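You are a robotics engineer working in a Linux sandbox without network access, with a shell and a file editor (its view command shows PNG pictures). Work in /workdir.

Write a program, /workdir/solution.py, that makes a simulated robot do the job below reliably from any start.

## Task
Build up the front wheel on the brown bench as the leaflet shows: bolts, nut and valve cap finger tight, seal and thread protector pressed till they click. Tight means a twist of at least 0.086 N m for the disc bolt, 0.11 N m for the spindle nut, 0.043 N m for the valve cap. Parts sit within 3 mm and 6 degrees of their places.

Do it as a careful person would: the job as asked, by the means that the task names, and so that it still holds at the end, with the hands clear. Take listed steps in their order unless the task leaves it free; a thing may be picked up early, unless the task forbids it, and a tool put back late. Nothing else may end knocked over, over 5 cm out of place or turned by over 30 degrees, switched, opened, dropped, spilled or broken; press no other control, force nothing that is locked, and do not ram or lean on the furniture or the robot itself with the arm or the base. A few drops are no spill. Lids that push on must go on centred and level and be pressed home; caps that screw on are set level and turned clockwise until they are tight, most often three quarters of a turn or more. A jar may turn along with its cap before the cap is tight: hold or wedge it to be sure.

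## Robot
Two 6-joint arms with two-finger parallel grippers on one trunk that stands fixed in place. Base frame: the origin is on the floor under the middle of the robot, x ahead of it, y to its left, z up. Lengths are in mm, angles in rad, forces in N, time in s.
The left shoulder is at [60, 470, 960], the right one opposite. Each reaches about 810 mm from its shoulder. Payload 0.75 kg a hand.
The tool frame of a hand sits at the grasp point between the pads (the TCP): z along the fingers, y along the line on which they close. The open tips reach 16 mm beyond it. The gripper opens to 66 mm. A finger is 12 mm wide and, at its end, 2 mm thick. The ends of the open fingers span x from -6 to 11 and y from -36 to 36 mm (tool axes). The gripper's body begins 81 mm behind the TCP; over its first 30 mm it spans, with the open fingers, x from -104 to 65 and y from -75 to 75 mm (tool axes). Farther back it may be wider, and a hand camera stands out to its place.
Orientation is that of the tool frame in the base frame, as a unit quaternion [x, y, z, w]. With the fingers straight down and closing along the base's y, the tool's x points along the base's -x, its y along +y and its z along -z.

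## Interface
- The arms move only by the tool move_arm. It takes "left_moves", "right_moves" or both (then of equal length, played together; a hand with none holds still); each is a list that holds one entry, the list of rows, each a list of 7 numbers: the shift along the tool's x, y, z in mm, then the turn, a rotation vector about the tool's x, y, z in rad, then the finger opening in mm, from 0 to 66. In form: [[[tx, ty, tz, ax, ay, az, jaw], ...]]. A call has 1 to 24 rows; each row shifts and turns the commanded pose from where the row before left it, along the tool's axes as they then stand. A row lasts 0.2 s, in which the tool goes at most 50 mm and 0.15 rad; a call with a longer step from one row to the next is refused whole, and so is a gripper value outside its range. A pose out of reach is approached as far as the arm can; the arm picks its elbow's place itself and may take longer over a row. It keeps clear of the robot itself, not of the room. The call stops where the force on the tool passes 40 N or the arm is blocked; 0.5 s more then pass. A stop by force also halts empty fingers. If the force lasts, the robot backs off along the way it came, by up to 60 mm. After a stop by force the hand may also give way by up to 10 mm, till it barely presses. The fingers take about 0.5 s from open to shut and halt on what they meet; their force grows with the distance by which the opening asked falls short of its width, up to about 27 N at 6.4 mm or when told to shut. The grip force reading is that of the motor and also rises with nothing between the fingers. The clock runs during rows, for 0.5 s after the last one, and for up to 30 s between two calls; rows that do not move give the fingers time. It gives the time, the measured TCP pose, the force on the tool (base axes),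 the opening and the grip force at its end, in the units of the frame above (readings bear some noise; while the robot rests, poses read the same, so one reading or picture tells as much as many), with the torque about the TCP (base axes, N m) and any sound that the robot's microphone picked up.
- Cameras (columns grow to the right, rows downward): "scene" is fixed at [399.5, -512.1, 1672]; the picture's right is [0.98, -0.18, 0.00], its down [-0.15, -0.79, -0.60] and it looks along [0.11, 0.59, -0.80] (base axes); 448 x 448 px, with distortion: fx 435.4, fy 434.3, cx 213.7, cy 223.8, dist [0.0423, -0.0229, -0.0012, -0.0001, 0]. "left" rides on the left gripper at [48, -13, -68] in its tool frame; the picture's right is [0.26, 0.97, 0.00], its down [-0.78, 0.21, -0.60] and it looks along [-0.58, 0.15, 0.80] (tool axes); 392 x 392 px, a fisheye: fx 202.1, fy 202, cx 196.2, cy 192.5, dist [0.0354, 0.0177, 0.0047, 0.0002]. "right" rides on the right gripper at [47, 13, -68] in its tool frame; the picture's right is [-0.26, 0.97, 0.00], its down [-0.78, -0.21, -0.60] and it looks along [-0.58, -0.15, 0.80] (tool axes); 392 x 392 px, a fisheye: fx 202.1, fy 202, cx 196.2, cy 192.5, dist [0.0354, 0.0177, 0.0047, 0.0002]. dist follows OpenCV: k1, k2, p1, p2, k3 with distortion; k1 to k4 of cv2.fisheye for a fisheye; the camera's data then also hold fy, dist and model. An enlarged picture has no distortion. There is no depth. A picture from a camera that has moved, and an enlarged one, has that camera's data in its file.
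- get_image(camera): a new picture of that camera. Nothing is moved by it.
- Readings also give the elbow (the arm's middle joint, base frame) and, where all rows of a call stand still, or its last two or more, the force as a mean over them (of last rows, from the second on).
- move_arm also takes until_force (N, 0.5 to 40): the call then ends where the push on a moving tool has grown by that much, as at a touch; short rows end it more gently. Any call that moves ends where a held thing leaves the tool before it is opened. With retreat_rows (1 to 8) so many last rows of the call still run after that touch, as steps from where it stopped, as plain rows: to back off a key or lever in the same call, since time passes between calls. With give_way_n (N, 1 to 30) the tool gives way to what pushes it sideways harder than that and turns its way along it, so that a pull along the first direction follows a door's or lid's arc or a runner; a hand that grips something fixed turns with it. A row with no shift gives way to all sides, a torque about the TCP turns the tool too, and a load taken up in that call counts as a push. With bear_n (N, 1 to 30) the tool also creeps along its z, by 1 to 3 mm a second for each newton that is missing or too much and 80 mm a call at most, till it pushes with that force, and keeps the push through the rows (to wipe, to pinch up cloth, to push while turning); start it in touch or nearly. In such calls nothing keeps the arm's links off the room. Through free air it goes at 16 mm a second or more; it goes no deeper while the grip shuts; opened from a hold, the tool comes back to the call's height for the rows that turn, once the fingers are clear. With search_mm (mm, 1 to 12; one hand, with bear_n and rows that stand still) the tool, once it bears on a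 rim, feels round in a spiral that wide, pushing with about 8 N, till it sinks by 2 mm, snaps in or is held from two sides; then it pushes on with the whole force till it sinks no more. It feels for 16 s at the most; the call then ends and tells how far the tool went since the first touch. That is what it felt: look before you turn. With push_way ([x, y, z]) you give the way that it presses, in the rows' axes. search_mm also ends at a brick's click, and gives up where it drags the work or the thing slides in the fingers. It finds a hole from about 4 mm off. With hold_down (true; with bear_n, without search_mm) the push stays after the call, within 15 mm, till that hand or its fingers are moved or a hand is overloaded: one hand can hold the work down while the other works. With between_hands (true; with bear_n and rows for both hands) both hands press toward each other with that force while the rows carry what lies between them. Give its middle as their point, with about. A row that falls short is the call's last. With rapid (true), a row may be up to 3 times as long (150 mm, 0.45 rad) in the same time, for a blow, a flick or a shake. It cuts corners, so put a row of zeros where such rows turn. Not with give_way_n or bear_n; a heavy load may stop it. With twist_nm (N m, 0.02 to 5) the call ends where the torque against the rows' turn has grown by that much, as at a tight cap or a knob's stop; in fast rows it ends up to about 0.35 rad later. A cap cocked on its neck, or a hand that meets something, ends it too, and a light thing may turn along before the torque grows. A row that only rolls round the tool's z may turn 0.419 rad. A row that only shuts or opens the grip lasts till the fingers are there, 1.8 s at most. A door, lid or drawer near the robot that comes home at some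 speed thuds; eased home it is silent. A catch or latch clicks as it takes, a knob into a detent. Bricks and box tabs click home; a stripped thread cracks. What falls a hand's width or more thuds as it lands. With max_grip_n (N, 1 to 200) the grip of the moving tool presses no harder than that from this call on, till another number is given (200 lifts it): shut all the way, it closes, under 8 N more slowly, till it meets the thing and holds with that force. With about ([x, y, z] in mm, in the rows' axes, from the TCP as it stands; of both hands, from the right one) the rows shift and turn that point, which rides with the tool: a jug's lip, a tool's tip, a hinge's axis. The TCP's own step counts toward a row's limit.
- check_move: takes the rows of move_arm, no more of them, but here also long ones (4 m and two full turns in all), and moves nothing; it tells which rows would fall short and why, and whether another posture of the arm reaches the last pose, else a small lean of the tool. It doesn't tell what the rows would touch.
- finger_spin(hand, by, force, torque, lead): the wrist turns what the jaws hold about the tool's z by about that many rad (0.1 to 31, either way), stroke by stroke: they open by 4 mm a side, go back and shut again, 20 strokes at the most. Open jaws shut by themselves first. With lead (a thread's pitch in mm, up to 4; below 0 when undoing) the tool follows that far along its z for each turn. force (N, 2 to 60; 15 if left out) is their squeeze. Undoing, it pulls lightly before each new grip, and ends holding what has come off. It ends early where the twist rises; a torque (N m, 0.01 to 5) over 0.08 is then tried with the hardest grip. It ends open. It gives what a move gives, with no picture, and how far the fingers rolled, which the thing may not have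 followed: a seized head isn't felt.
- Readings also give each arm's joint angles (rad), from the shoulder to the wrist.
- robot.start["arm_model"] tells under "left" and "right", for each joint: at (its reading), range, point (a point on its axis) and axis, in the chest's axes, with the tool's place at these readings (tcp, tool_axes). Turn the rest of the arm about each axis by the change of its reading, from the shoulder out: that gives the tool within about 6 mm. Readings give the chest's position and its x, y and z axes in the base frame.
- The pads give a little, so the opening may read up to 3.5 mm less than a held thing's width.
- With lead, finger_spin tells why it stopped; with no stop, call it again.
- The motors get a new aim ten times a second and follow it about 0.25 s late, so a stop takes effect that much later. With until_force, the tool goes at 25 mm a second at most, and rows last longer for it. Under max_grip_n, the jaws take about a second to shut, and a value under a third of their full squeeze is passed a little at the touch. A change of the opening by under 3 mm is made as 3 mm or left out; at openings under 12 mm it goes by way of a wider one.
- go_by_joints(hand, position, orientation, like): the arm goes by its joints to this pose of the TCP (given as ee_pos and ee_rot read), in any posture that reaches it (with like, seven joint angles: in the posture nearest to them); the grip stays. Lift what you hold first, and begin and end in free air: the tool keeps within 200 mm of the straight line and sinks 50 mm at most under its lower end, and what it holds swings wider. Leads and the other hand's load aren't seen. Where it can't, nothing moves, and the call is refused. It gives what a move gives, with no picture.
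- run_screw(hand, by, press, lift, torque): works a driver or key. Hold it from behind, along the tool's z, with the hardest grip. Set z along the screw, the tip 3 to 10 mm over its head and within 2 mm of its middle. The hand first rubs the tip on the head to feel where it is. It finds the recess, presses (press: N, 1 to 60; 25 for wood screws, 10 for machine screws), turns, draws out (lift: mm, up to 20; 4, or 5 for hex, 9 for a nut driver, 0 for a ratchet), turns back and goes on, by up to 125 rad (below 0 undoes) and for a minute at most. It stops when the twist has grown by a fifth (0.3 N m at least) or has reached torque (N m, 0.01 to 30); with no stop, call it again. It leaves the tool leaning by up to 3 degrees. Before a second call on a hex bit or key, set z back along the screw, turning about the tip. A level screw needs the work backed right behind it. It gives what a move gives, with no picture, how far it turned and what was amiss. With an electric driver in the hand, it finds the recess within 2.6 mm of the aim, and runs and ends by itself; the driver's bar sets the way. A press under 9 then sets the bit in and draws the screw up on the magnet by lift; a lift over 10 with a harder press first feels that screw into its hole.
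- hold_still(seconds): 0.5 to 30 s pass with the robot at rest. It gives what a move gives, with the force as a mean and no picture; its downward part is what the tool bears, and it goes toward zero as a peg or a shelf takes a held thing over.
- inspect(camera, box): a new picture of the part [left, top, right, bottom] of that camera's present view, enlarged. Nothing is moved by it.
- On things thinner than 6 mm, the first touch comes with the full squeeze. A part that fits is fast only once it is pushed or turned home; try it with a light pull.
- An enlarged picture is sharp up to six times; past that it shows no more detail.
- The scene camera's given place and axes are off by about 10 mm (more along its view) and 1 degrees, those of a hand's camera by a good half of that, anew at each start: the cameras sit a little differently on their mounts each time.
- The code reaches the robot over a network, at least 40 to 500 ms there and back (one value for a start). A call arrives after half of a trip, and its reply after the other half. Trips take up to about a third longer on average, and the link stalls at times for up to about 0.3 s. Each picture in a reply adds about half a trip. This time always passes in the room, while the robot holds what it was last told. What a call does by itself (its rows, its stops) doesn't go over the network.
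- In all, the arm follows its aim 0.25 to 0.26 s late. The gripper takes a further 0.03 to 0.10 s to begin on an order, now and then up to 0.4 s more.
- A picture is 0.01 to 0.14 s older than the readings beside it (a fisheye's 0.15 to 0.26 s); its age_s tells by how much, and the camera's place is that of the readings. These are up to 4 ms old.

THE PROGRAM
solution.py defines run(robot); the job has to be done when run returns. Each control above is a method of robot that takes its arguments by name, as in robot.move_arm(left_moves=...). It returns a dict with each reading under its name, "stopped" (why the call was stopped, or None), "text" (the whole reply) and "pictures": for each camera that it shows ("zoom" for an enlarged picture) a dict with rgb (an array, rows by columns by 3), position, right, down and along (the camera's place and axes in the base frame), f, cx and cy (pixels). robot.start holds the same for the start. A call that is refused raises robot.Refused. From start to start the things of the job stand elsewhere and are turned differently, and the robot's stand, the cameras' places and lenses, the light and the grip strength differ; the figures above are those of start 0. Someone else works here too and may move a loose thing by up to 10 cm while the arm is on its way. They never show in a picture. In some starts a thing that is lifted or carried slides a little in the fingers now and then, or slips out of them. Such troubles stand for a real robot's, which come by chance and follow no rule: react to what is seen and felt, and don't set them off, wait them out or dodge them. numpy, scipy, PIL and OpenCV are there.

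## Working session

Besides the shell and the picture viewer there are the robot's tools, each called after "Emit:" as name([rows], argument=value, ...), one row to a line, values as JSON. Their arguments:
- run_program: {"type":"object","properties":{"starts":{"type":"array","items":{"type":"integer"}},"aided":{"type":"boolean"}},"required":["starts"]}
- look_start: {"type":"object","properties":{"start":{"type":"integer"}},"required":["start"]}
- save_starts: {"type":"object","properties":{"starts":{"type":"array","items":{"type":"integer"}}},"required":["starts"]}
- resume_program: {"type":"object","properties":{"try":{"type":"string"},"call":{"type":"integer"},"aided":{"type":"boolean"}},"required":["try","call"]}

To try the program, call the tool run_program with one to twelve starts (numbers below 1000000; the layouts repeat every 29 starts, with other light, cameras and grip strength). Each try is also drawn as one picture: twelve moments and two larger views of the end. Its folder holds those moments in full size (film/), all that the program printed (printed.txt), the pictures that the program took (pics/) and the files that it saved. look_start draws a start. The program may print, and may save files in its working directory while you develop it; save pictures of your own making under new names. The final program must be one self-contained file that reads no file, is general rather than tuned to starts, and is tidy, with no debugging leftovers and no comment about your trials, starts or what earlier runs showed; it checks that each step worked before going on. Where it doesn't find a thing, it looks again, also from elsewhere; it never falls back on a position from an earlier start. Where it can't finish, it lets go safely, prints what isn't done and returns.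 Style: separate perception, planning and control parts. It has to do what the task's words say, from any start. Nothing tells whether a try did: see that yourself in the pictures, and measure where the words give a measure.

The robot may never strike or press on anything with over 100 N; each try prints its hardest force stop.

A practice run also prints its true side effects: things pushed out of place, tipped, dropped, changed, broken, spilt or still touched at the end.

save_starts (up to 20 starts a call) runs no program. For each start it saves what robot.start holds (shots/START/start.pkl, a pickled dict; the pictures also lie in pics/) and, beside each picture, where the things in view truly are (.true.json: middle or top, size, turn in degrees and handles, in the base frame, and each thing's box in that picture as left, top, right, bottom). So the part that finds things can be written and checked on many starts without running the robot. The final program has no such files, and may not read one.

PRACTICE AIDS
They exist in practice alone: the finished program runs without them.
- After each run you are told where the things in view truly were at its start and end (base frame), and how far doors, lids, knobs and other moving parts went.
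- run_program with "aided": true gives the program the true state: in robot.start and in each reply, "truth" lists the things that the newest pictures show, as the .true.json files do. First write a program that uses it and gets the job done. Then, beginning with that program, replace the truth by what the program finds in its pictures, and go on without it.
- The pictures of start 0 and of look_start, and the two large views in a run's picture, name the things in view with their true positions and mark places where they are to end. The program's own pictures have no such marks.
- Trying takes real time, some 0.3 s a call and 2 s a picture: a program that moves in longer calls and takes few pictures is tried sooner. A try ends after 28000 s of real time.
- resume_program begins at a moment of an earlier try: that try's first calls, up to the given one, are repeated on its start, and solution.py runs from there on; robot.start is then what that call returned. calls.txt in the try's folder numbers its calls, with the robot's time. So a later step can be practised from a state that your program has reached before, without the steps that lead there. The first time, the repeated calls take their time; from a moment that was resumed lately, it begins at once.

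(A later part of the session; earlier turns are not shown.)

```bash
cd /workdir; ls; ls src dev; wc -l src/*.py
```

```text
dev
mont.py
pics
runs
shots
solution.py
src
start0
dev:
__pycache__
cal.pkl
cal1.py
cal2.py
cal_0.pkl
cal_8.pkl
core.py
disc1.py
exp008.py
exp027.py
exp028.py
exp030.py
fing1.py
fit0.py
geo0.py
hand1.py
hand2.py
hand3.py
hub1.py
hub2.py
kin1.py
lag1.py
lag2.py
lag3.py
lag4.py
lag5.py
lag6.py
lib0.py
meas1.py
plan1.py
plan2.py
plan3.py
show.py
st1.py
st2.py

src:
a_geometry.py
b_parts.py
c_vision.py
c_wshapes.py
d_calib.py
e_sight.py
f_plan.py
g_arm.py
h_handling.py
j_steps.py
  156 src/a_geometry.py
   15 src/b_parts.py
  238 src/c_vision.py
   69 src/c_wshapes.py
  118 src/d_calib.py
   76 src/e_sight.py
  270 src/f_plan.py
  178 src/g_arm.py
   83 src/h_handling.py
   73 src/j_steps.py
 1276 total
```

```bash
cd /workdir; cat src/a_geometry.py src/b_parts.py src/c_vision.py
```

```text
"""Builds up the front wheel on the bench as its leaflet shows."""
from dataclasses import dataclass, field
from itertools import product, takewhile

import cv2
import numpy as np
from scipy.spatial.transform import Rotation

# =====================================================================================
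# Geometry (mm, rad; poses are 4 x 4 matrices)
# =====================================================================================

DEG = np.pi / 180
UP = np.array([0.0, 0.0, 1.0])


def rot_x(a):
    c, s = np.cos(a), np.sin(a)
    return np.array([[1, 0, 0], [0, c, -s], [0, s, c]])


def rot_y(a):
    c, s = np.cos(a), np.sin(a)
    return np.array([[c, 0, s], [0, 1, 0], [-s, 0, c]])


def rot_z(a):
    c, s = np.cos(a), np.sin(a)
    return np.array([[c, -s, 0], [s, c, 0], [0, 0, 1]])


def from_rotvec(v):
    return cv2.Rodrigues(np.array(v, float))[0]


def to_rotvec(rot):
    return Rotation.from_matrix(rot).as_rotvec()


def pose(rot=np.eye(3), at=(0, 0, 0)):
    out = np.eye(4)
    out[:3, :3], out[:3, 3] = rot, at
    return out


def inverse(frame):
    return pose(frame[:3, :3].T, -frame[:3, :3].T @ frame[:3, 3])


def apply(frame, points):
    return np.asarray(points, float) @ frame[:3, :3].T + frame[:3, 3]


def shifted(frame, by):
    return pose(frame[:3, :3], frame[:3, 3] + by)


def turned(frame, rot, about):
    return pose(rot @ frame[:3, :3], about + rot @ (frame[:3, 3] - about))


def nudged(frame, twist):
    """The frame after a small shift and turn along its own axes."""
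    return frame @ pose(from_rotvec(twist[3:]), twist[:3])


def twist_between(a, b):
    step = inverse(a) @ b
    return np.r_[step[:3, 3], to_rotvec(step[:3, :3])]


def adjoint(frame):
    """Carries a twist from the frame's own axes into those of its parent."""
    rot, out = frame[:3, :3], np.zeros((6, 6))
    out[:3, :3] = out[3:, 3:] = rot
    out[:3, 3:] = np.cross(frame[:3, 3], rot.T).T
    return out


def length(v):
    return np.linalg.norm(v, axis=-1)


def unit(v):
    return v / (length(v)[..., None] + 1e-12)


def heading(v):
    return np.arctan2(v[1], v[0])


def level(angle):
    """Level unit vectors with these headings."""
    return np.stack([np.cos(angle), np.sin(angle), np.zeros_like(angle, float)], -1)


def wrap(angle, period=2 * np.pi):
    return (angle + period / 2) % period - period / 2


def tilt_of(frame):
    return np.arccos(np.clip(frame[2, 2], -1, 1))


def tool_axes(yaw, lean=0.0):
    """Fingers down, closing level, their tips leaning toward the heading yaw."""
    return rot_z(yaw) @ rot_y(np.pi - lean)


class Linkage:
    """Kinematics of one arm: waist, shoulder, elbow and a ball wrist."""
    UPPER = np.array([59.55, 0.0, 300.0])
    FOREARM = 300.0
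    HAND = 199.8
    CRANK = np.arctan2(UPPER[0], UPPER[2])

    def __init__(self, shoulder):
        self.shoulder = np.array(shoulder, float)

    def frames(self, q):
        """The tool's pose, and a point on each joint's axis with that axis."""
        waist = rot_z(q[0])
        upper = waist @ rot_y(q[1])
        fore = upper @ rot_y(q[2] - np.pi / 2)
        rolled = fore @ rot_x(q[3])
        bent = rolled @ rot_y(q[4])
        elbow = self.shoulder + upper @ self.UPPER
        wrist = elbow + fore[:, 0] * self.FOREARM
        tool = pose(bent @ rot_x(q[5]) @ rot_y(np.pi / 2), wrist + bent[:, 0] * self.HAND)
        points = np.array([self.shoulder, self.shoulder, elbow, wrist, wrist, wrist])
        axes = np.array([UP, upper[:, 1], fore[:, 1], fore[:, 0], rolled[:, 1], bent[:, 0]])
        return tool, points, axes

    def tool(self, q):
        return self.frames(q)[0]

    def jacobian(self, q, at):
        _, points, axes = self.frames(q)
        return np.vstack([np.cross(axes, at - points).T, axes.T])

    def wrist(self, tool):
        """The wrist's place as seen from the shoulder."""
        return tool[:3, 3] - tool[:3, 2] * self.HAND - self.shoulder

    def joints(self, tool):
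        a, b, w = length(self.UPPER), self.FOREARM, self.wrist(tool)
        bend = np.arccos(np.clip((w @ w - a * a - b * b) / (2 * a * b), -1, 1))
        waist = heading(w)
        lift = (np.arctan2(length(w[:2]), w[2]) - self.CRANK
                - np.arctan2(b * np.sin(bend), a + b * np.cos(bend)))
        fore = rot_z(waist) @ rot_y(lift + bend + self.CRANK - np.pi / 2)
        m = fore.T @ tool[:3, :3] @ rot_y(-np.pi / 2)
        return np.array([waist, lift, bend + self.CRANK, np.arctan2(m[1, 0], -m[2, 0]),
                         np.arccos(np.clip(m[0, 0], -1, 1)), np.arctan2(m[0, 1], m[0, 2])])


# =====================================================================================
# The workplace and the kit (heights over the floor; all else is measured from the spindle)
# =====================================================================================

BENCH, FLANGE, SPIGOT, SPINDLE_TOP = 740.0, 865.0, 869.0, 910.0
BOLT_HOLES = np.array([(28, -28, 0), (28, 28, 0), (-28, -28, 0), (-28, 28, 0)], float)
DISC_THICKNESS = 3.5
DISC_TOP = FLANGE + DISC_THICKNESS

# Points of the hand, in the tool's frame.
TIP = np.array([3.4, 0.0, 15.4])      # between the middles of the fingertips
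TOE = np.array([8.2, 0.0, 16.3])      # between those of their corners that a lean brings lowest
PAD = np.array([4.4, 0.0, 11.0])      # where the axis of a held part passes


# =====================================================================================
# Perception: pictures, and fitting the known shapes to their edges
# =====================================================================================

class Picture:
    """A picture with its lens. `camera` is the best known pose, `reported` the robot's own."""

    def __init__(self, data):
        self.data, self.rgb = data, data["rgb"]
        u, _, v = np.linalg.svd(np.c_[data["right"], data["down"], data["along"]])
        self.reported = self.camera = pose(u @ v, data["position"])
        self.size = self.rgb.shape[1]
        self.tone = cv2.GaussianBlur(16 * np.sqrt(self.rgb.astype(np.float32) + 5), (0, 0), 0.8)
        self.free = np.zeros(self.rgb.shape[:2], np.float32)
        self.free[2:-2, 2:-2] = 1

    def lens(self, points):
        """Pixels of points that are given in the camera's own axes."""
        d = self.data
        xy = points[..., :2] / np.maximum(points[..., 2:], 1e-3)
        if d.get("model") == "fisheye":
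            angle = np.arctan2(length(points[..., :2]), points[..., 2])[..., None]
            xy = unit(points[..., :2]) * angle * np.polyval([*d["dist"][::-1], 1], angle ** 2)
        elif "dist" in d:
            k1, k2, _, _, k3 = d["dist"]
            xy = xy * np.polyval([k3, k2, k1, 1], np.minimum(length(xy) ** 2, 1))[..., None]
        return xy * [d["f"], d.get("fy", d["f"])] + [d["cx"], d["cy"]]

    def pixels(self, points):
        return self.lens(apply(inverse(self.camera), points))

    def at_height(self, pixel, z):
        """Where the ray through a pixel of an enlarged picture meets the level z."""
        d = self.data
        ray = self.camera[:3, :3] @ [pixel[0] - d["cx"], pixel[1] - d["cy"], d["f"]]
        return self.camera[:3, 3] + ray * (z - self.camera[2, 3]) / ray[2]

    def scale_at(self, point):
        """Pixels to the mm."""
        return self.data["f"] / max(apply(inverse(self.camera), point)[2], 1.0)

    def hide(self, points, margin=2):
        """Leaves out what the hull of these points covers."""
        hull = cv2.convexHull(np.clip(self.pixels(points), -9000, 9000).astype(np.int32))
        cv2.fillConvexPoly(self.free, hull, 0)
        cv2.polylines(self.free, [hull], True, 0, 2 * margin + 1)

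    @staticmethod
    def sample(layer, pixels):
        flat = np.clip(pixels, -9, 9000).astype(np.float32).reshape(-1, pixels.shape[-2], 2)
        out = [cv2.remap(layer, flat[i:i + 30000], None, cv2.INTER_LINEAR,
                         borderMode=cv2.BORDER_REPLICATE) for i in range(0, len(flat), 30000)]
        return np.concatenate(out).reshape(pixels.shape[:-1] + layer.shape[2:])

    def contrast(self, pixels, normals, gap=1.0):
        """Size of the step in colour across each of these edge points."""
        step = (self.sample(self.tone, pixels + gap * normals)
                - self.sample(self.tone, pixels - gap * normals))
        return colour_step(step) * self.sample(self.free, pixels)

    def colour(self, points):
        """Median colour at those of the points that are in view, or None."""
        pixels = self.pixels(points)
        seen = self.sample(self.free, pixels) > 0.5
        if seen.mean() < 0.25:
            return None
        return np.median(self.sample(self.rgb, pixels)[seen], axis=0)


def colour_step(step):
    """Size of a difference in tone, with a change of hue counting more than one of shade."""
    grey = step.mean(-1)
    return np.sqrt(grey ** 2 + 3 * ((step - grey[..., None]) ** 2).mean(-1))


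@dataclass
class Shape:
    """The edges by which a thing is known, in its own frame, and what may hide them."""
    edges: np.ndarray = field(default_factory=lambda: np.zeros((0, 6)))
    walls: tuple = ()
    solids: tuple = ()

    def __add__(self, other):
        return Shape(np.vstack([self.edges, other.edges]), self.walls + other.walls,
                     self.solids + other.solids)

    def seen_from(self, eye):
        """Points and directions of the edges and outlines that show from there."""
        edges = [self.edges]
        for x, y, radius, low, high in self.walls:
            toward = eye[:2] - [x, y]
            spread = np.arccos(min(radius / length(toward), 1))
            for side in (-spread, spread):
                foot = radius * level(heading(toward) + side) + [x, y, 0]
                edges.append(line(foot + low * UP, foot + high * UP).edges)
        edges = np.vstack(edges)
        points, sight = edges[:, :3], eye - edges[:, :3]
        shown = np.ones(len(edges), bool)
        for x, y, radius, low, high in self.solids:
            ends = np.sort((np.array([low + 0.2, high - 0.2]) - points[:, 2:])
                           / (sight[:, 2:] + 1e-9)).clip(0, 1)
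            to_axis = [x, y] - points[:, :2]
            t = ((to_axis * sight[:, :2]).sum(1) / (length(sight[:, :2]) ** 2 + 1e-9))
            gap = length(to_axis - t.clip(ends[:, 0], ends[:, 1])[:, None] * sight[:, :2])
            shown &= (gap > radius - 0.15) | (ends[:, 0] == ends[:, 1])
        return edges[shown, :3], edges[shown, 3:]


def line(a, b, spacing=1.5):
    a, b = np.array(a, float), np.array(b, float)
    count = max(2, int(length(b - a) / spacing))
    t = (np.arange(count)[:, None] + 1) / (count + 1)
    return Shape(np.hstack([a + t * (b - a), np.tile(unit(b - a), (count, 1))]))


def ring(radius, z, at=(0, 0), count=None):
    angles = np.linspace(0, 2 * np.pi, count or int(16 + 2 * radius), endpoint=False)
    return Shape(np.hstack([radius * level(angles) + [at[0], at[1], z], level(angles + np.pi / 2)]))


def arc(radius, start, end, count=6):
    angles = np.linspace(start, end, count)
    return Shape(np.hstack([radius * level(angles), level(angles + np.pi / 2)]))


def polygon(corners, spacing=1.5):
    return sum((line(a, b, spacing) for a, b in zip(corners, np.roll(corners, -1, 0))), Shape())


def hexagon(across, z):
    """Its flats face along y."""
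    return polygon(across / np.sqrt(3) * level(np.arange(6) * 60 * DEG) + z * UP, 1.2)


def solid(radius, low, high, at=(0, 0)):
    return Shape(solids=((at[0], at[1], radius, low, high),))


def wall(radius, low, high, at=(0, 0)):
    return Shape(walls=((at[0], at[1], radius, low, high),)) + solid(radius, low, high, at)


@dataclass
class Fit:
    """A shape matched in a picture: its pose, the same from the camera, and how sure it is."""
    pose: np.ndarray
    from_camera: np.ndarray
    information: np.ndarray
    support: float
    in_view: float

    def good(self, support=0.6, in_view=0.4):
        return self.support >= support and self.in_view >= in_view


def outline(picture, shape, from_camera):
    """The shape's points that face the camera, their pixels and the edges' normals there."""
    points, along = shape.seen_from(inverse(from_camera)[:3, 3])
    pixels = picture.lens(apply(from_camera, points))
    tangents = unit(picture.lens(apply(from_camera, points + 0.05 * along)) - pixels)
    return points, pixels, tangents[:, ::-1] * [1, -1]


def nearest_edges(picture, pixels, normals, reach):
    """For each point the distance to the likeliest edge along its normal, and a weight."""
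    half = np.ceil(2.5 * reach) + 2
    offsets = np.arange(-half, half + 0.1, 0.5)
    probes = pixels[:, None] + offsets[:, None] * normals[:, None]
    tones = picture.sample(picture.tone, probes)
    slope = colour_step(tones[:, 2:] - tones[:, :-2])
    before, here, after, offsets = slope[:, :-2], slope[:, 1:-1], slope[:, 2:], offsets[2:-2]
    peaks = (here > before) & (here >= after) & (here > 2.5)
    peaks &= picture.sample(picture.free, probes)[:, 2:-2] > 0.99
    score = peaks * np.minimum(here, 25) * np.exp(-0.5 * (offsets / reach) ** 2)
    best = np.arange(len(pixels)), score.argmax(1)
    bend = np.minimum(before[best] - 2 * here[best] + after[best], -1e-6)
    found = score[best] > 0
    distance = offsets[best[1]] + 0.25 * (before[best] - after[best]) / bend
    return np.where(found, distance, 0), found * np.minimum(here[best] / 10, 1)


def fit_shape(picture, shape, guess, slack, reaches=(3, 2, 2, 1.5, 1, 1)):
    """Moves the shape from a guess onto the picture's edges; slack is the guess's spread."""
    start = from_camera = inverse(picture.camera) @ guess
    prior = np.diag(1 / np.square(slack))
    for reach in reaches:
        points, pixels, normals = outline(picture, shape, from_camera)
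        free = picture.sample(picture.free, pixels) > 0.5 if len(points) else np.zeros(1, bool)
        if free.sum() < 8:
            return Fit(guess, start, np.zeros((6, 6)), 0.0, 0.0)
        points, pixels, normals = points[free], pixels[free], normals[free]
        distance, weight = nearest_edges(picture, pixels, normals, reach)
        pull = np.stack([((picture.lens(apply(from_camera, points + 0.01 * axis)) - pixels)
                          * normals).sum(1) / 0.01 for axis in np.eye(3)], 1)
        slopes = np.hstack([pull, np.cross(points, pull)])
        step, drift = np.zeros(6), twist_between(start, from_camera)
        for _ in range(4):
            trust = weight / (1 + ((distance - slopes @ step) / (0.5 * reach)) ** 2) / reach ** 2
            information = slopes.T @ (slopes * trust[:, None])
            step = np.linalg.solve(information + prior,
                                   slopes.T @ (trust * distance) - prior @ drift)
        from_camera = nudged(from_camera, step)
    found = picture.camera @ from_camera
    limit = max(0.8, 0.25 * picture.scale_at(found[:3, 3]))
    on_edge = (weight > 0.3) & (np.abs(distance - slopes @ step) < limit)
    return Fit(found, from_camera, information, on_edge.mean(), free.mean())


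def sweep_shape(picture, shape, guesses, reach, gap=1.5, keep=1):
    """Slides each guess level by up to reach mm; gives the poses that lie best on edges."""
    found = []
    for guess in guesses:
        points, pixels, normals = outline(picture, shape, inverse(picture.camera) @ guess)
        if not len(points):
            continue
        thin = slice(None, None, max(1, len(points) // 70))
        middle = apply(guess, [0, 0, np.median(points[:, 2])])
        half = min(reach * picture.scale_at(middle), picture.size / 2)
        steps = np.arange(-np.ceil(half / gap), np.ceil(half / gap) + 1) * gap
        shifts = np.stack(np.meshgrid(steps, steps), -1).reshape(-1, 2)
        shifts = shifts[length(shifts) <= half + gap]
        contrast = picture.contrast(pixels[thin] + shifts[:, None], normals[thin], gap)
        score = (contrast / (contrast + 15)).mean(1)
        for _ in range(keep):
            best = score.argmax()
            place = picture.at_height(picture.pixels(middle) + shifts[best], middle[2])
            found.append((score[best], shifted(guess, place - middle)))
            score[length(shifts - shifts[best]) < 4 * gap] = 0
    return [guess for _, guess in sorted(found, key=lambda item: -item[0])]


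def search_shape(picture, shape, guesses, reach, slack, tries=4, gap=2.0):
    """The best fit of a shape within reach mm of any of the guesses."""
    starts = sweep_shape(picture, shape, guesses, reach, gap, keep=2)[:tries] or guesses[:1]
    fits = [fit_shape(picture, shape, start, slack) for start in starts]
    return max(fits, key=lambda fit: fit.support * min(fit.in_view, 0.6))
```

```bash
cd /workdir; cat src/c_wshapes.py src/d_calib.py src/e_sight.py
```

```text
def disc_shape():
    """The disc's upper face."""
    shape = ring(28.65, 0, count=48) + ring(109.85, 0, count=48)
    for hole in BOLT_HOLES:
        shape += ring(4.2, 0, hole, 12)
    for spoke in np.arange(8) * 45 * DEG:
        shape += arc(54.9, spoke + 10 * DEG, spoke + 35 * DEG)
        shape += arc(82.5, spoke + 8 * DEG, spoke + 37 * DEG)
        for side in (-5.95, 5.95):
            shape += line(rot_z(spoke) @ [57, side, 0], rot_z(spoke) @ [80, side, 0], 4)
    return shape


DISC_SHAPE = disc_shape()
HUB_SHAPE = sum((ring(3.55, 0, hole, 14) for hole in BOLT_HOLES),
                ring(50, 0, count=80) + ring(5, 45, count=24) + wall(6, 8, 44) + solid(6, -20, 8)
                + solid(28.5, 0, 4))


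@dataclass(frozen=True, eq=False)
class Kind:
    """A small part. Its frame is in the middle of its underside, with any flats facing along y."""
    name: str
    shape: Shape
    width: float
    height: float
    toe: float              # height at which the fingers end when they hold it
    flats: bool = False
    squeeze: float = 0.0    # the opening that is asked for to hold it
    underside: Shape = field(default_factory=Shape)     # what shows only once it is lifted


TUBE = Kind("distance tube", ring(9.3, 60) + ring(6.8, 60) + wall(9.3, 0, 60) + ring(9.3, 0),
            18.6, 60, 46)
BEARING = Kind("ball bearing", ring(6.1, 12) + ring(9.5, 12) + ring(15.5, 12) + ring(18, 12),
               37, 12, 4.5)
SEAL = Kind("dust seal", ring(18.3, 7.5) + ring(10.9, 7.5) + ring(18.3, 0) + solid(18.3, 0, 7.5),
            36.6, 7.5, 2, squeeze=29)
BOLT = Kind("disc bolt", hexagon(12, 24) + ring(8.3, 15.3) + solid(6.5, 15.3, 24),
            12, 24, 17.5, flats=True,
            underside=wall(4, 1, 14) + ring(8.3, 14) + solid(8.3, 14, 15.3))
COLLAR = Kind("short collar", ring(10.1, 21.5) + ring(6.4, 21.5) + wall(10.5, 0, 21.5)
              + ring(10.5, 0), 21, 21.5, 10)
WASHER = Kind("washer", ring(13, 2.5) + ring(6.4, 2.5), 26, 2.5, -2.5)
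NUT = Kind("spindle nut", hexagon(19, 10) + ring(6.2, 10), 19, 10, 2.5, flats=True)
CAP = Kind("valve cap", ring(4, 15.2) + wall(6, 0, 13.2) + ring(6, 0), 12, 15.2, 4)
PROTECTOR = Kind("thread protector", ring(6, 16) + wall(9.6, 0, 12.9) + ring(9.6, 0), 19.2, 16, 4)


@dataclass(eq=False)
class Part:
    """One of the things of a kind, with its pose as last seen."""
    kind: Kind
    pose: np.ndarray
    landmark: object = None

    @property
    def place(self):
        return self.pose[:3, 3]

    @property
    def middle(self):
        return apply(self.pose, self.kind.height / 2 * UP)

    @property
    def top(self):
        return apply(self.pose, self.kind.height * UP)


# =====================================================================================
# Perception: calibration of the arms and their cameras on the things they see
# =====================================================================================

@dataclass
class Sighting:
    side: str
    joints: np.ndarray
    landmark: object
    from_camera: np.ndarray
    information: np.ndarray


class Calibration:
    """Offsets of the joints' readings, the cameras' mounts and the landmarks, solved together.

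    For each arm the unknowns are six joint offsets, the twist of its camera on the mount and the
    give of four joints under the arm's weight. A sighting without landmark is of the fingers.
    """
    SPREAD = np.r_[np.array([0.7, 0.7, 0.8, 2, 2, 2]) * DEG, 5, 5, 8, np.full(3, 0.7 * DEG),
                   np.array([0.03, 0.05, 0.2, 0.15]) * DEG]
    EXPECTED = np.r_[np.zeros(12), np.array([0, 0, -0.25, -0.13]) * DEG]
    JITTER = np.diag(np.r_[np.full(3, 0.2), np.full(3, 0.08 * DEG)] ** 2)

    def __init__(self, linkages, mounts):
        self.linkages, self.mounts = linkages, mounts
        self.errors = {side: self.EXPECTED.copy() for side in linkages}
        self.landmarks, self.priors, self.sightings = {}, {}, []

    def weight_torques(self, side, q):
        """What the arm's own weight asks of the four joints after the waist, in N m."""
        tool, points, axes = self.linkages[side].frames(q)
        centres = np.array([0.3 * points[1] + 0.7 * points[2], 0.4 * points[2] + 0.6 * points[3],
                            points[3] + 85 * tool[:3, 2] - 8 * tool[:3, 0]])
        borne = np.array([[8, 7.5, 10], [0, 7.5, 10], [0, 0, 10], [0, 0, 10]]) / 1000
        moments = borne @ centres - borne.sum(1)[:, None] * points[1:5]
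        return axes[1:5, 1] * moments[:, 0] - axes[1:5, 0] * moments[:, 1]

    def offsets(self, side, q):
        errors = self.errors[side]
        return errors[:6] + np.r_[0, errors[12:] * self.weight_torques(side, q), 0]

    def true_tool(self, side, q):
        return self.linkages[side].tool(q + self.offsets(side, q))

    def joints_for(self, side, tool):
        """The readings of the joints at which the tool truly has this pose."""
        q = self.linkages[side].joints(tool)
        return q - self.offsets(side, q)

    def mount(self, side):
        return nudged(self.mounts[side], self.errors[side][6:12])

    def joints_at(self, side, picture):
        return self.linkages[side].joints(picture.reported @ inverse(self.mounts[side]))

    def new_landmark(self, guess, spread):
        key = len(self.landmarks)
        self.landmarks[key], self.priors[key] = guess, (guess, np.array(spread, float))
        return key

    def add(self, side, picture, landmark, fit, size_doubt=0.0):
        information = fit.information
        if landmark is not None:
            depth = np.r_[inverse(fit.from_camera)[:3, 3], 0, 0, 0] * size_doubt
            doubt = self.JITTER + np.outer(depth, depth)
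            information = information @ np.linalg.inv(np.eye(6) + doubt @ information)
        self.sightings.append(Sighting(side, self.joints_at(side, picture), landmark,
                                       fit.from_camera, information))
        for _ in range(3):
            self.improve()

    def misfit(self, sighting):
        """The twist from a landmark to where it was seen, and its slopes by the arm's errors."""
        side, q = sighting.side, sighting.joints
        slopes = np.zeros((6, len(self.SPREAD)))
        slopes[:, 6:12] = adjoint(inverse(sighting.from_camera))
        seen = self.mount(side) @ sighting.from_camera
        if sighting.landmark is None:
            return twist_between(np.eye(4), seen), slopes
        seen = self.true_tool(side, q) @ seen
        own_axes = np.kron(np.eye(2), seen[:3, :3].T)
        slopes[:, :6] = own_axes @ self.linkages[side].jacobian(q, seen[:3, 3])
        slopes[:, 12:] = slopes[:, 1:5] * self.weight_torques(side, q)
        return twist_between(self.landmarks[sighting.landmark], seen), slopes

    def improve(self):
        """One Gauss-Newton step in which sightings that disagree count for less."""
        n = len(self.SPREAD)
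        columns = {side: np.arange(n) + n * i for i, side in enumerate(self.errors)}
        columns.update({key: np.arange(6) + 2 * n + 6 * key for key in self.landmarks})
        spread = np.concatenate([self.SPREAD] * 2 + [s for _, s in self.priors.values()])
        drift = np.concatenate([e - self.EXPECTED for e in self.errors.values()]
                               + [twist_between(self.priors[key][0], now)
                                  for key, now in self.landmarks.items()])
        terms = []
        for sighting in self.sightings:
            misfit, slopes = self.misfit(sighting)
            used = columns[sighting.side]
            if sighting.landmark is not None:
                used = np.r_[used, columns[sighting.landmark]]
                slopes = np.hstack([slopes, -np.eye(6)])
            terms.append((used, misfit, slopes, sighting.information))
        step = None
        for _ in range(3):
            normal, pull = np.diag(spread ** -2), drift / spread ** 2
            for used, misfit, slopes, information in terms:
                left = np.zeros(6) if step is None else misfit + slopes @ step[used]
                weighted = slopes.T @ information / (1 + left @ information @ left / 25)
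                normal[np.ix_(used, used)] += weighted @ slopes
                pull[used] += weighted @ misfit
            step = -np.linalg.solve(normal, pull)
        for side in self.errors:
            self.errors[side] += step[columns[side]]
        for key in self.landmarks:
            self.landmarks[key] = nudged(self.landmarks[key], step[columns[key]])


# =====================================================================================
# Perception: looking at things with a hand's camera
# =====================================================================================

FINGER_HULL = np.array([[9, -1, 17], [-3, -1, 17], [9, 3, 17], [30, 0, -40], [-35, 0, -70],
                        [30, 37, -40], [-35, 42, -75], [30, 0, -60], [-20, 0, -85]], float)
STANDING = [6, 6, 2.5, 0.02, 0.02, 0.1]     # how far a standing part may be from where it's sought
IN_HAND = [3, 0.7, 3, 0.04, 0.15, 0.04]


class Eye:
    """The camera on one hand."""

    def __init__(self, robot, arm):
        self.robot, self.arm, self.side = robot, arm, arm.side
        self.calibration = arm.calibration
        self.lens = Picture(robot.get_image(camera=self.side)["pictures"][self.side])

    def aimed(self, picture):
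        """The picture with its camera's pose by the latest calibration."""
        joints = self.calibration.joints_at(self.side, picture)
        picture.camera = (self.calibration.true_tool(self.side, joints)
                          @ self.calibration.mount(self.side))
        return picture

    def look(self, point, radius, beyond_fingers=True):
        """An enlarged picture of what lies round this point."""
        mount, size = self.calibration.mount(self.side), self.lens.size
        self.lens.camera = self.arm.tool @ mount
        half = self.lens.data["f"] * np.arctan(radius / length(point - self.lens.camera[:3, 3]))
        half = np.clip(half, size / 12, size / 2 - 1)
        middle = np.clip(self.lens.pixels(point), half, size - half)
        box = [int(v) for v in (*(middle - half), *(middle + half))]
        reply = self.robot.inspect(camera=self.side, box=box)
        picture = self.aimed(Picture(reply["pictures"]["zoom"]))
        for side in (-1, 1) * beyond_fingers:
            hull = (FINGER_HULL + [0, self.arm.width / 2, 0]) * [1, side, 1]
            picture.hide(apply(picture.camera @ inverse(mount), hull))
        return picture

    def check_standing(self, part, reach):
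        """Looks for a part near its last place; a sighting refines that and the calibration."""
        kind = part.kind
        picture = self.look(part.middle, 0.6 * max(kind.width, kind.height) + reach + 8)
        turns = np.arange(-3, 3) * 10 * DEG if kind.flats else [0]
        fit = search_shape(picture, kind.shape, [part.pose @ pose(rot_z(a)) for a in turns], reach,
                           STANDING)
        if not fit.good(0.55):
            return False
        top = picture.at_height(picture.pixels(apply(fit.pose, kind.height * UP)), part.top[2])
        if part.landmark is None or length(top - part.top) > 4:
            upright = pose(rot_z(heading(fit.pose[:3, 0])), top - kind.height * UP)
            part.landmark = self.calibration.new_landmark(upright, [9, 9, 0.4, 0.01, 0.01, 0.1])
        self.calibration.add(self.side, picture, part.landmark, fit, size_doubt=0.02)
        part.pose = self.calibration.landmarks[part.landmark]
        return True

    def check_held(self, kind, hold):
        """The pose in the tool's frame of a part that was last known to have this one, or None."""
        expected = self.arm.tool @ hold
        picture = self.look(apply(expected, kind.height / 2 * UP),
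                            0.6 * max(kind.width, kind.height) + 12, beyond_fingers=False)
        grip = self.arm.at(PAD)
        guesses = [shifted(turned(expected, from_rotvec(a * DEG * expected[:3, 1]), grip), z * UP)
                   for a, z in product((0, -8, 8), (0, -3, 3))]
        fit = search_shape(picture, kind.shape + kind.underside, guesses, 3, IN_HAND)
        return inverse(self.arm.tool) @ fit.pose if fit.good(0.55, 0.3) else None

    def check_disc(self, guess, reach, tilts=(0,)):
        """The fit of the disc's upper face near this pose, or None."""
        picture = self.look(guess[:3, 3], 100)
        guesses = [nudged(guess, [0, 0, 0, a * DEG, b * DEG, 0]) for a, b in product(tilts, tilts)]
        fit = search_shape(picture, DISC_SHAPE, guesses, reach, [5, 5, 5, 0.1, 0.1, 0.1])
        return fit if fit.good(0.6, 0.25) else None
```

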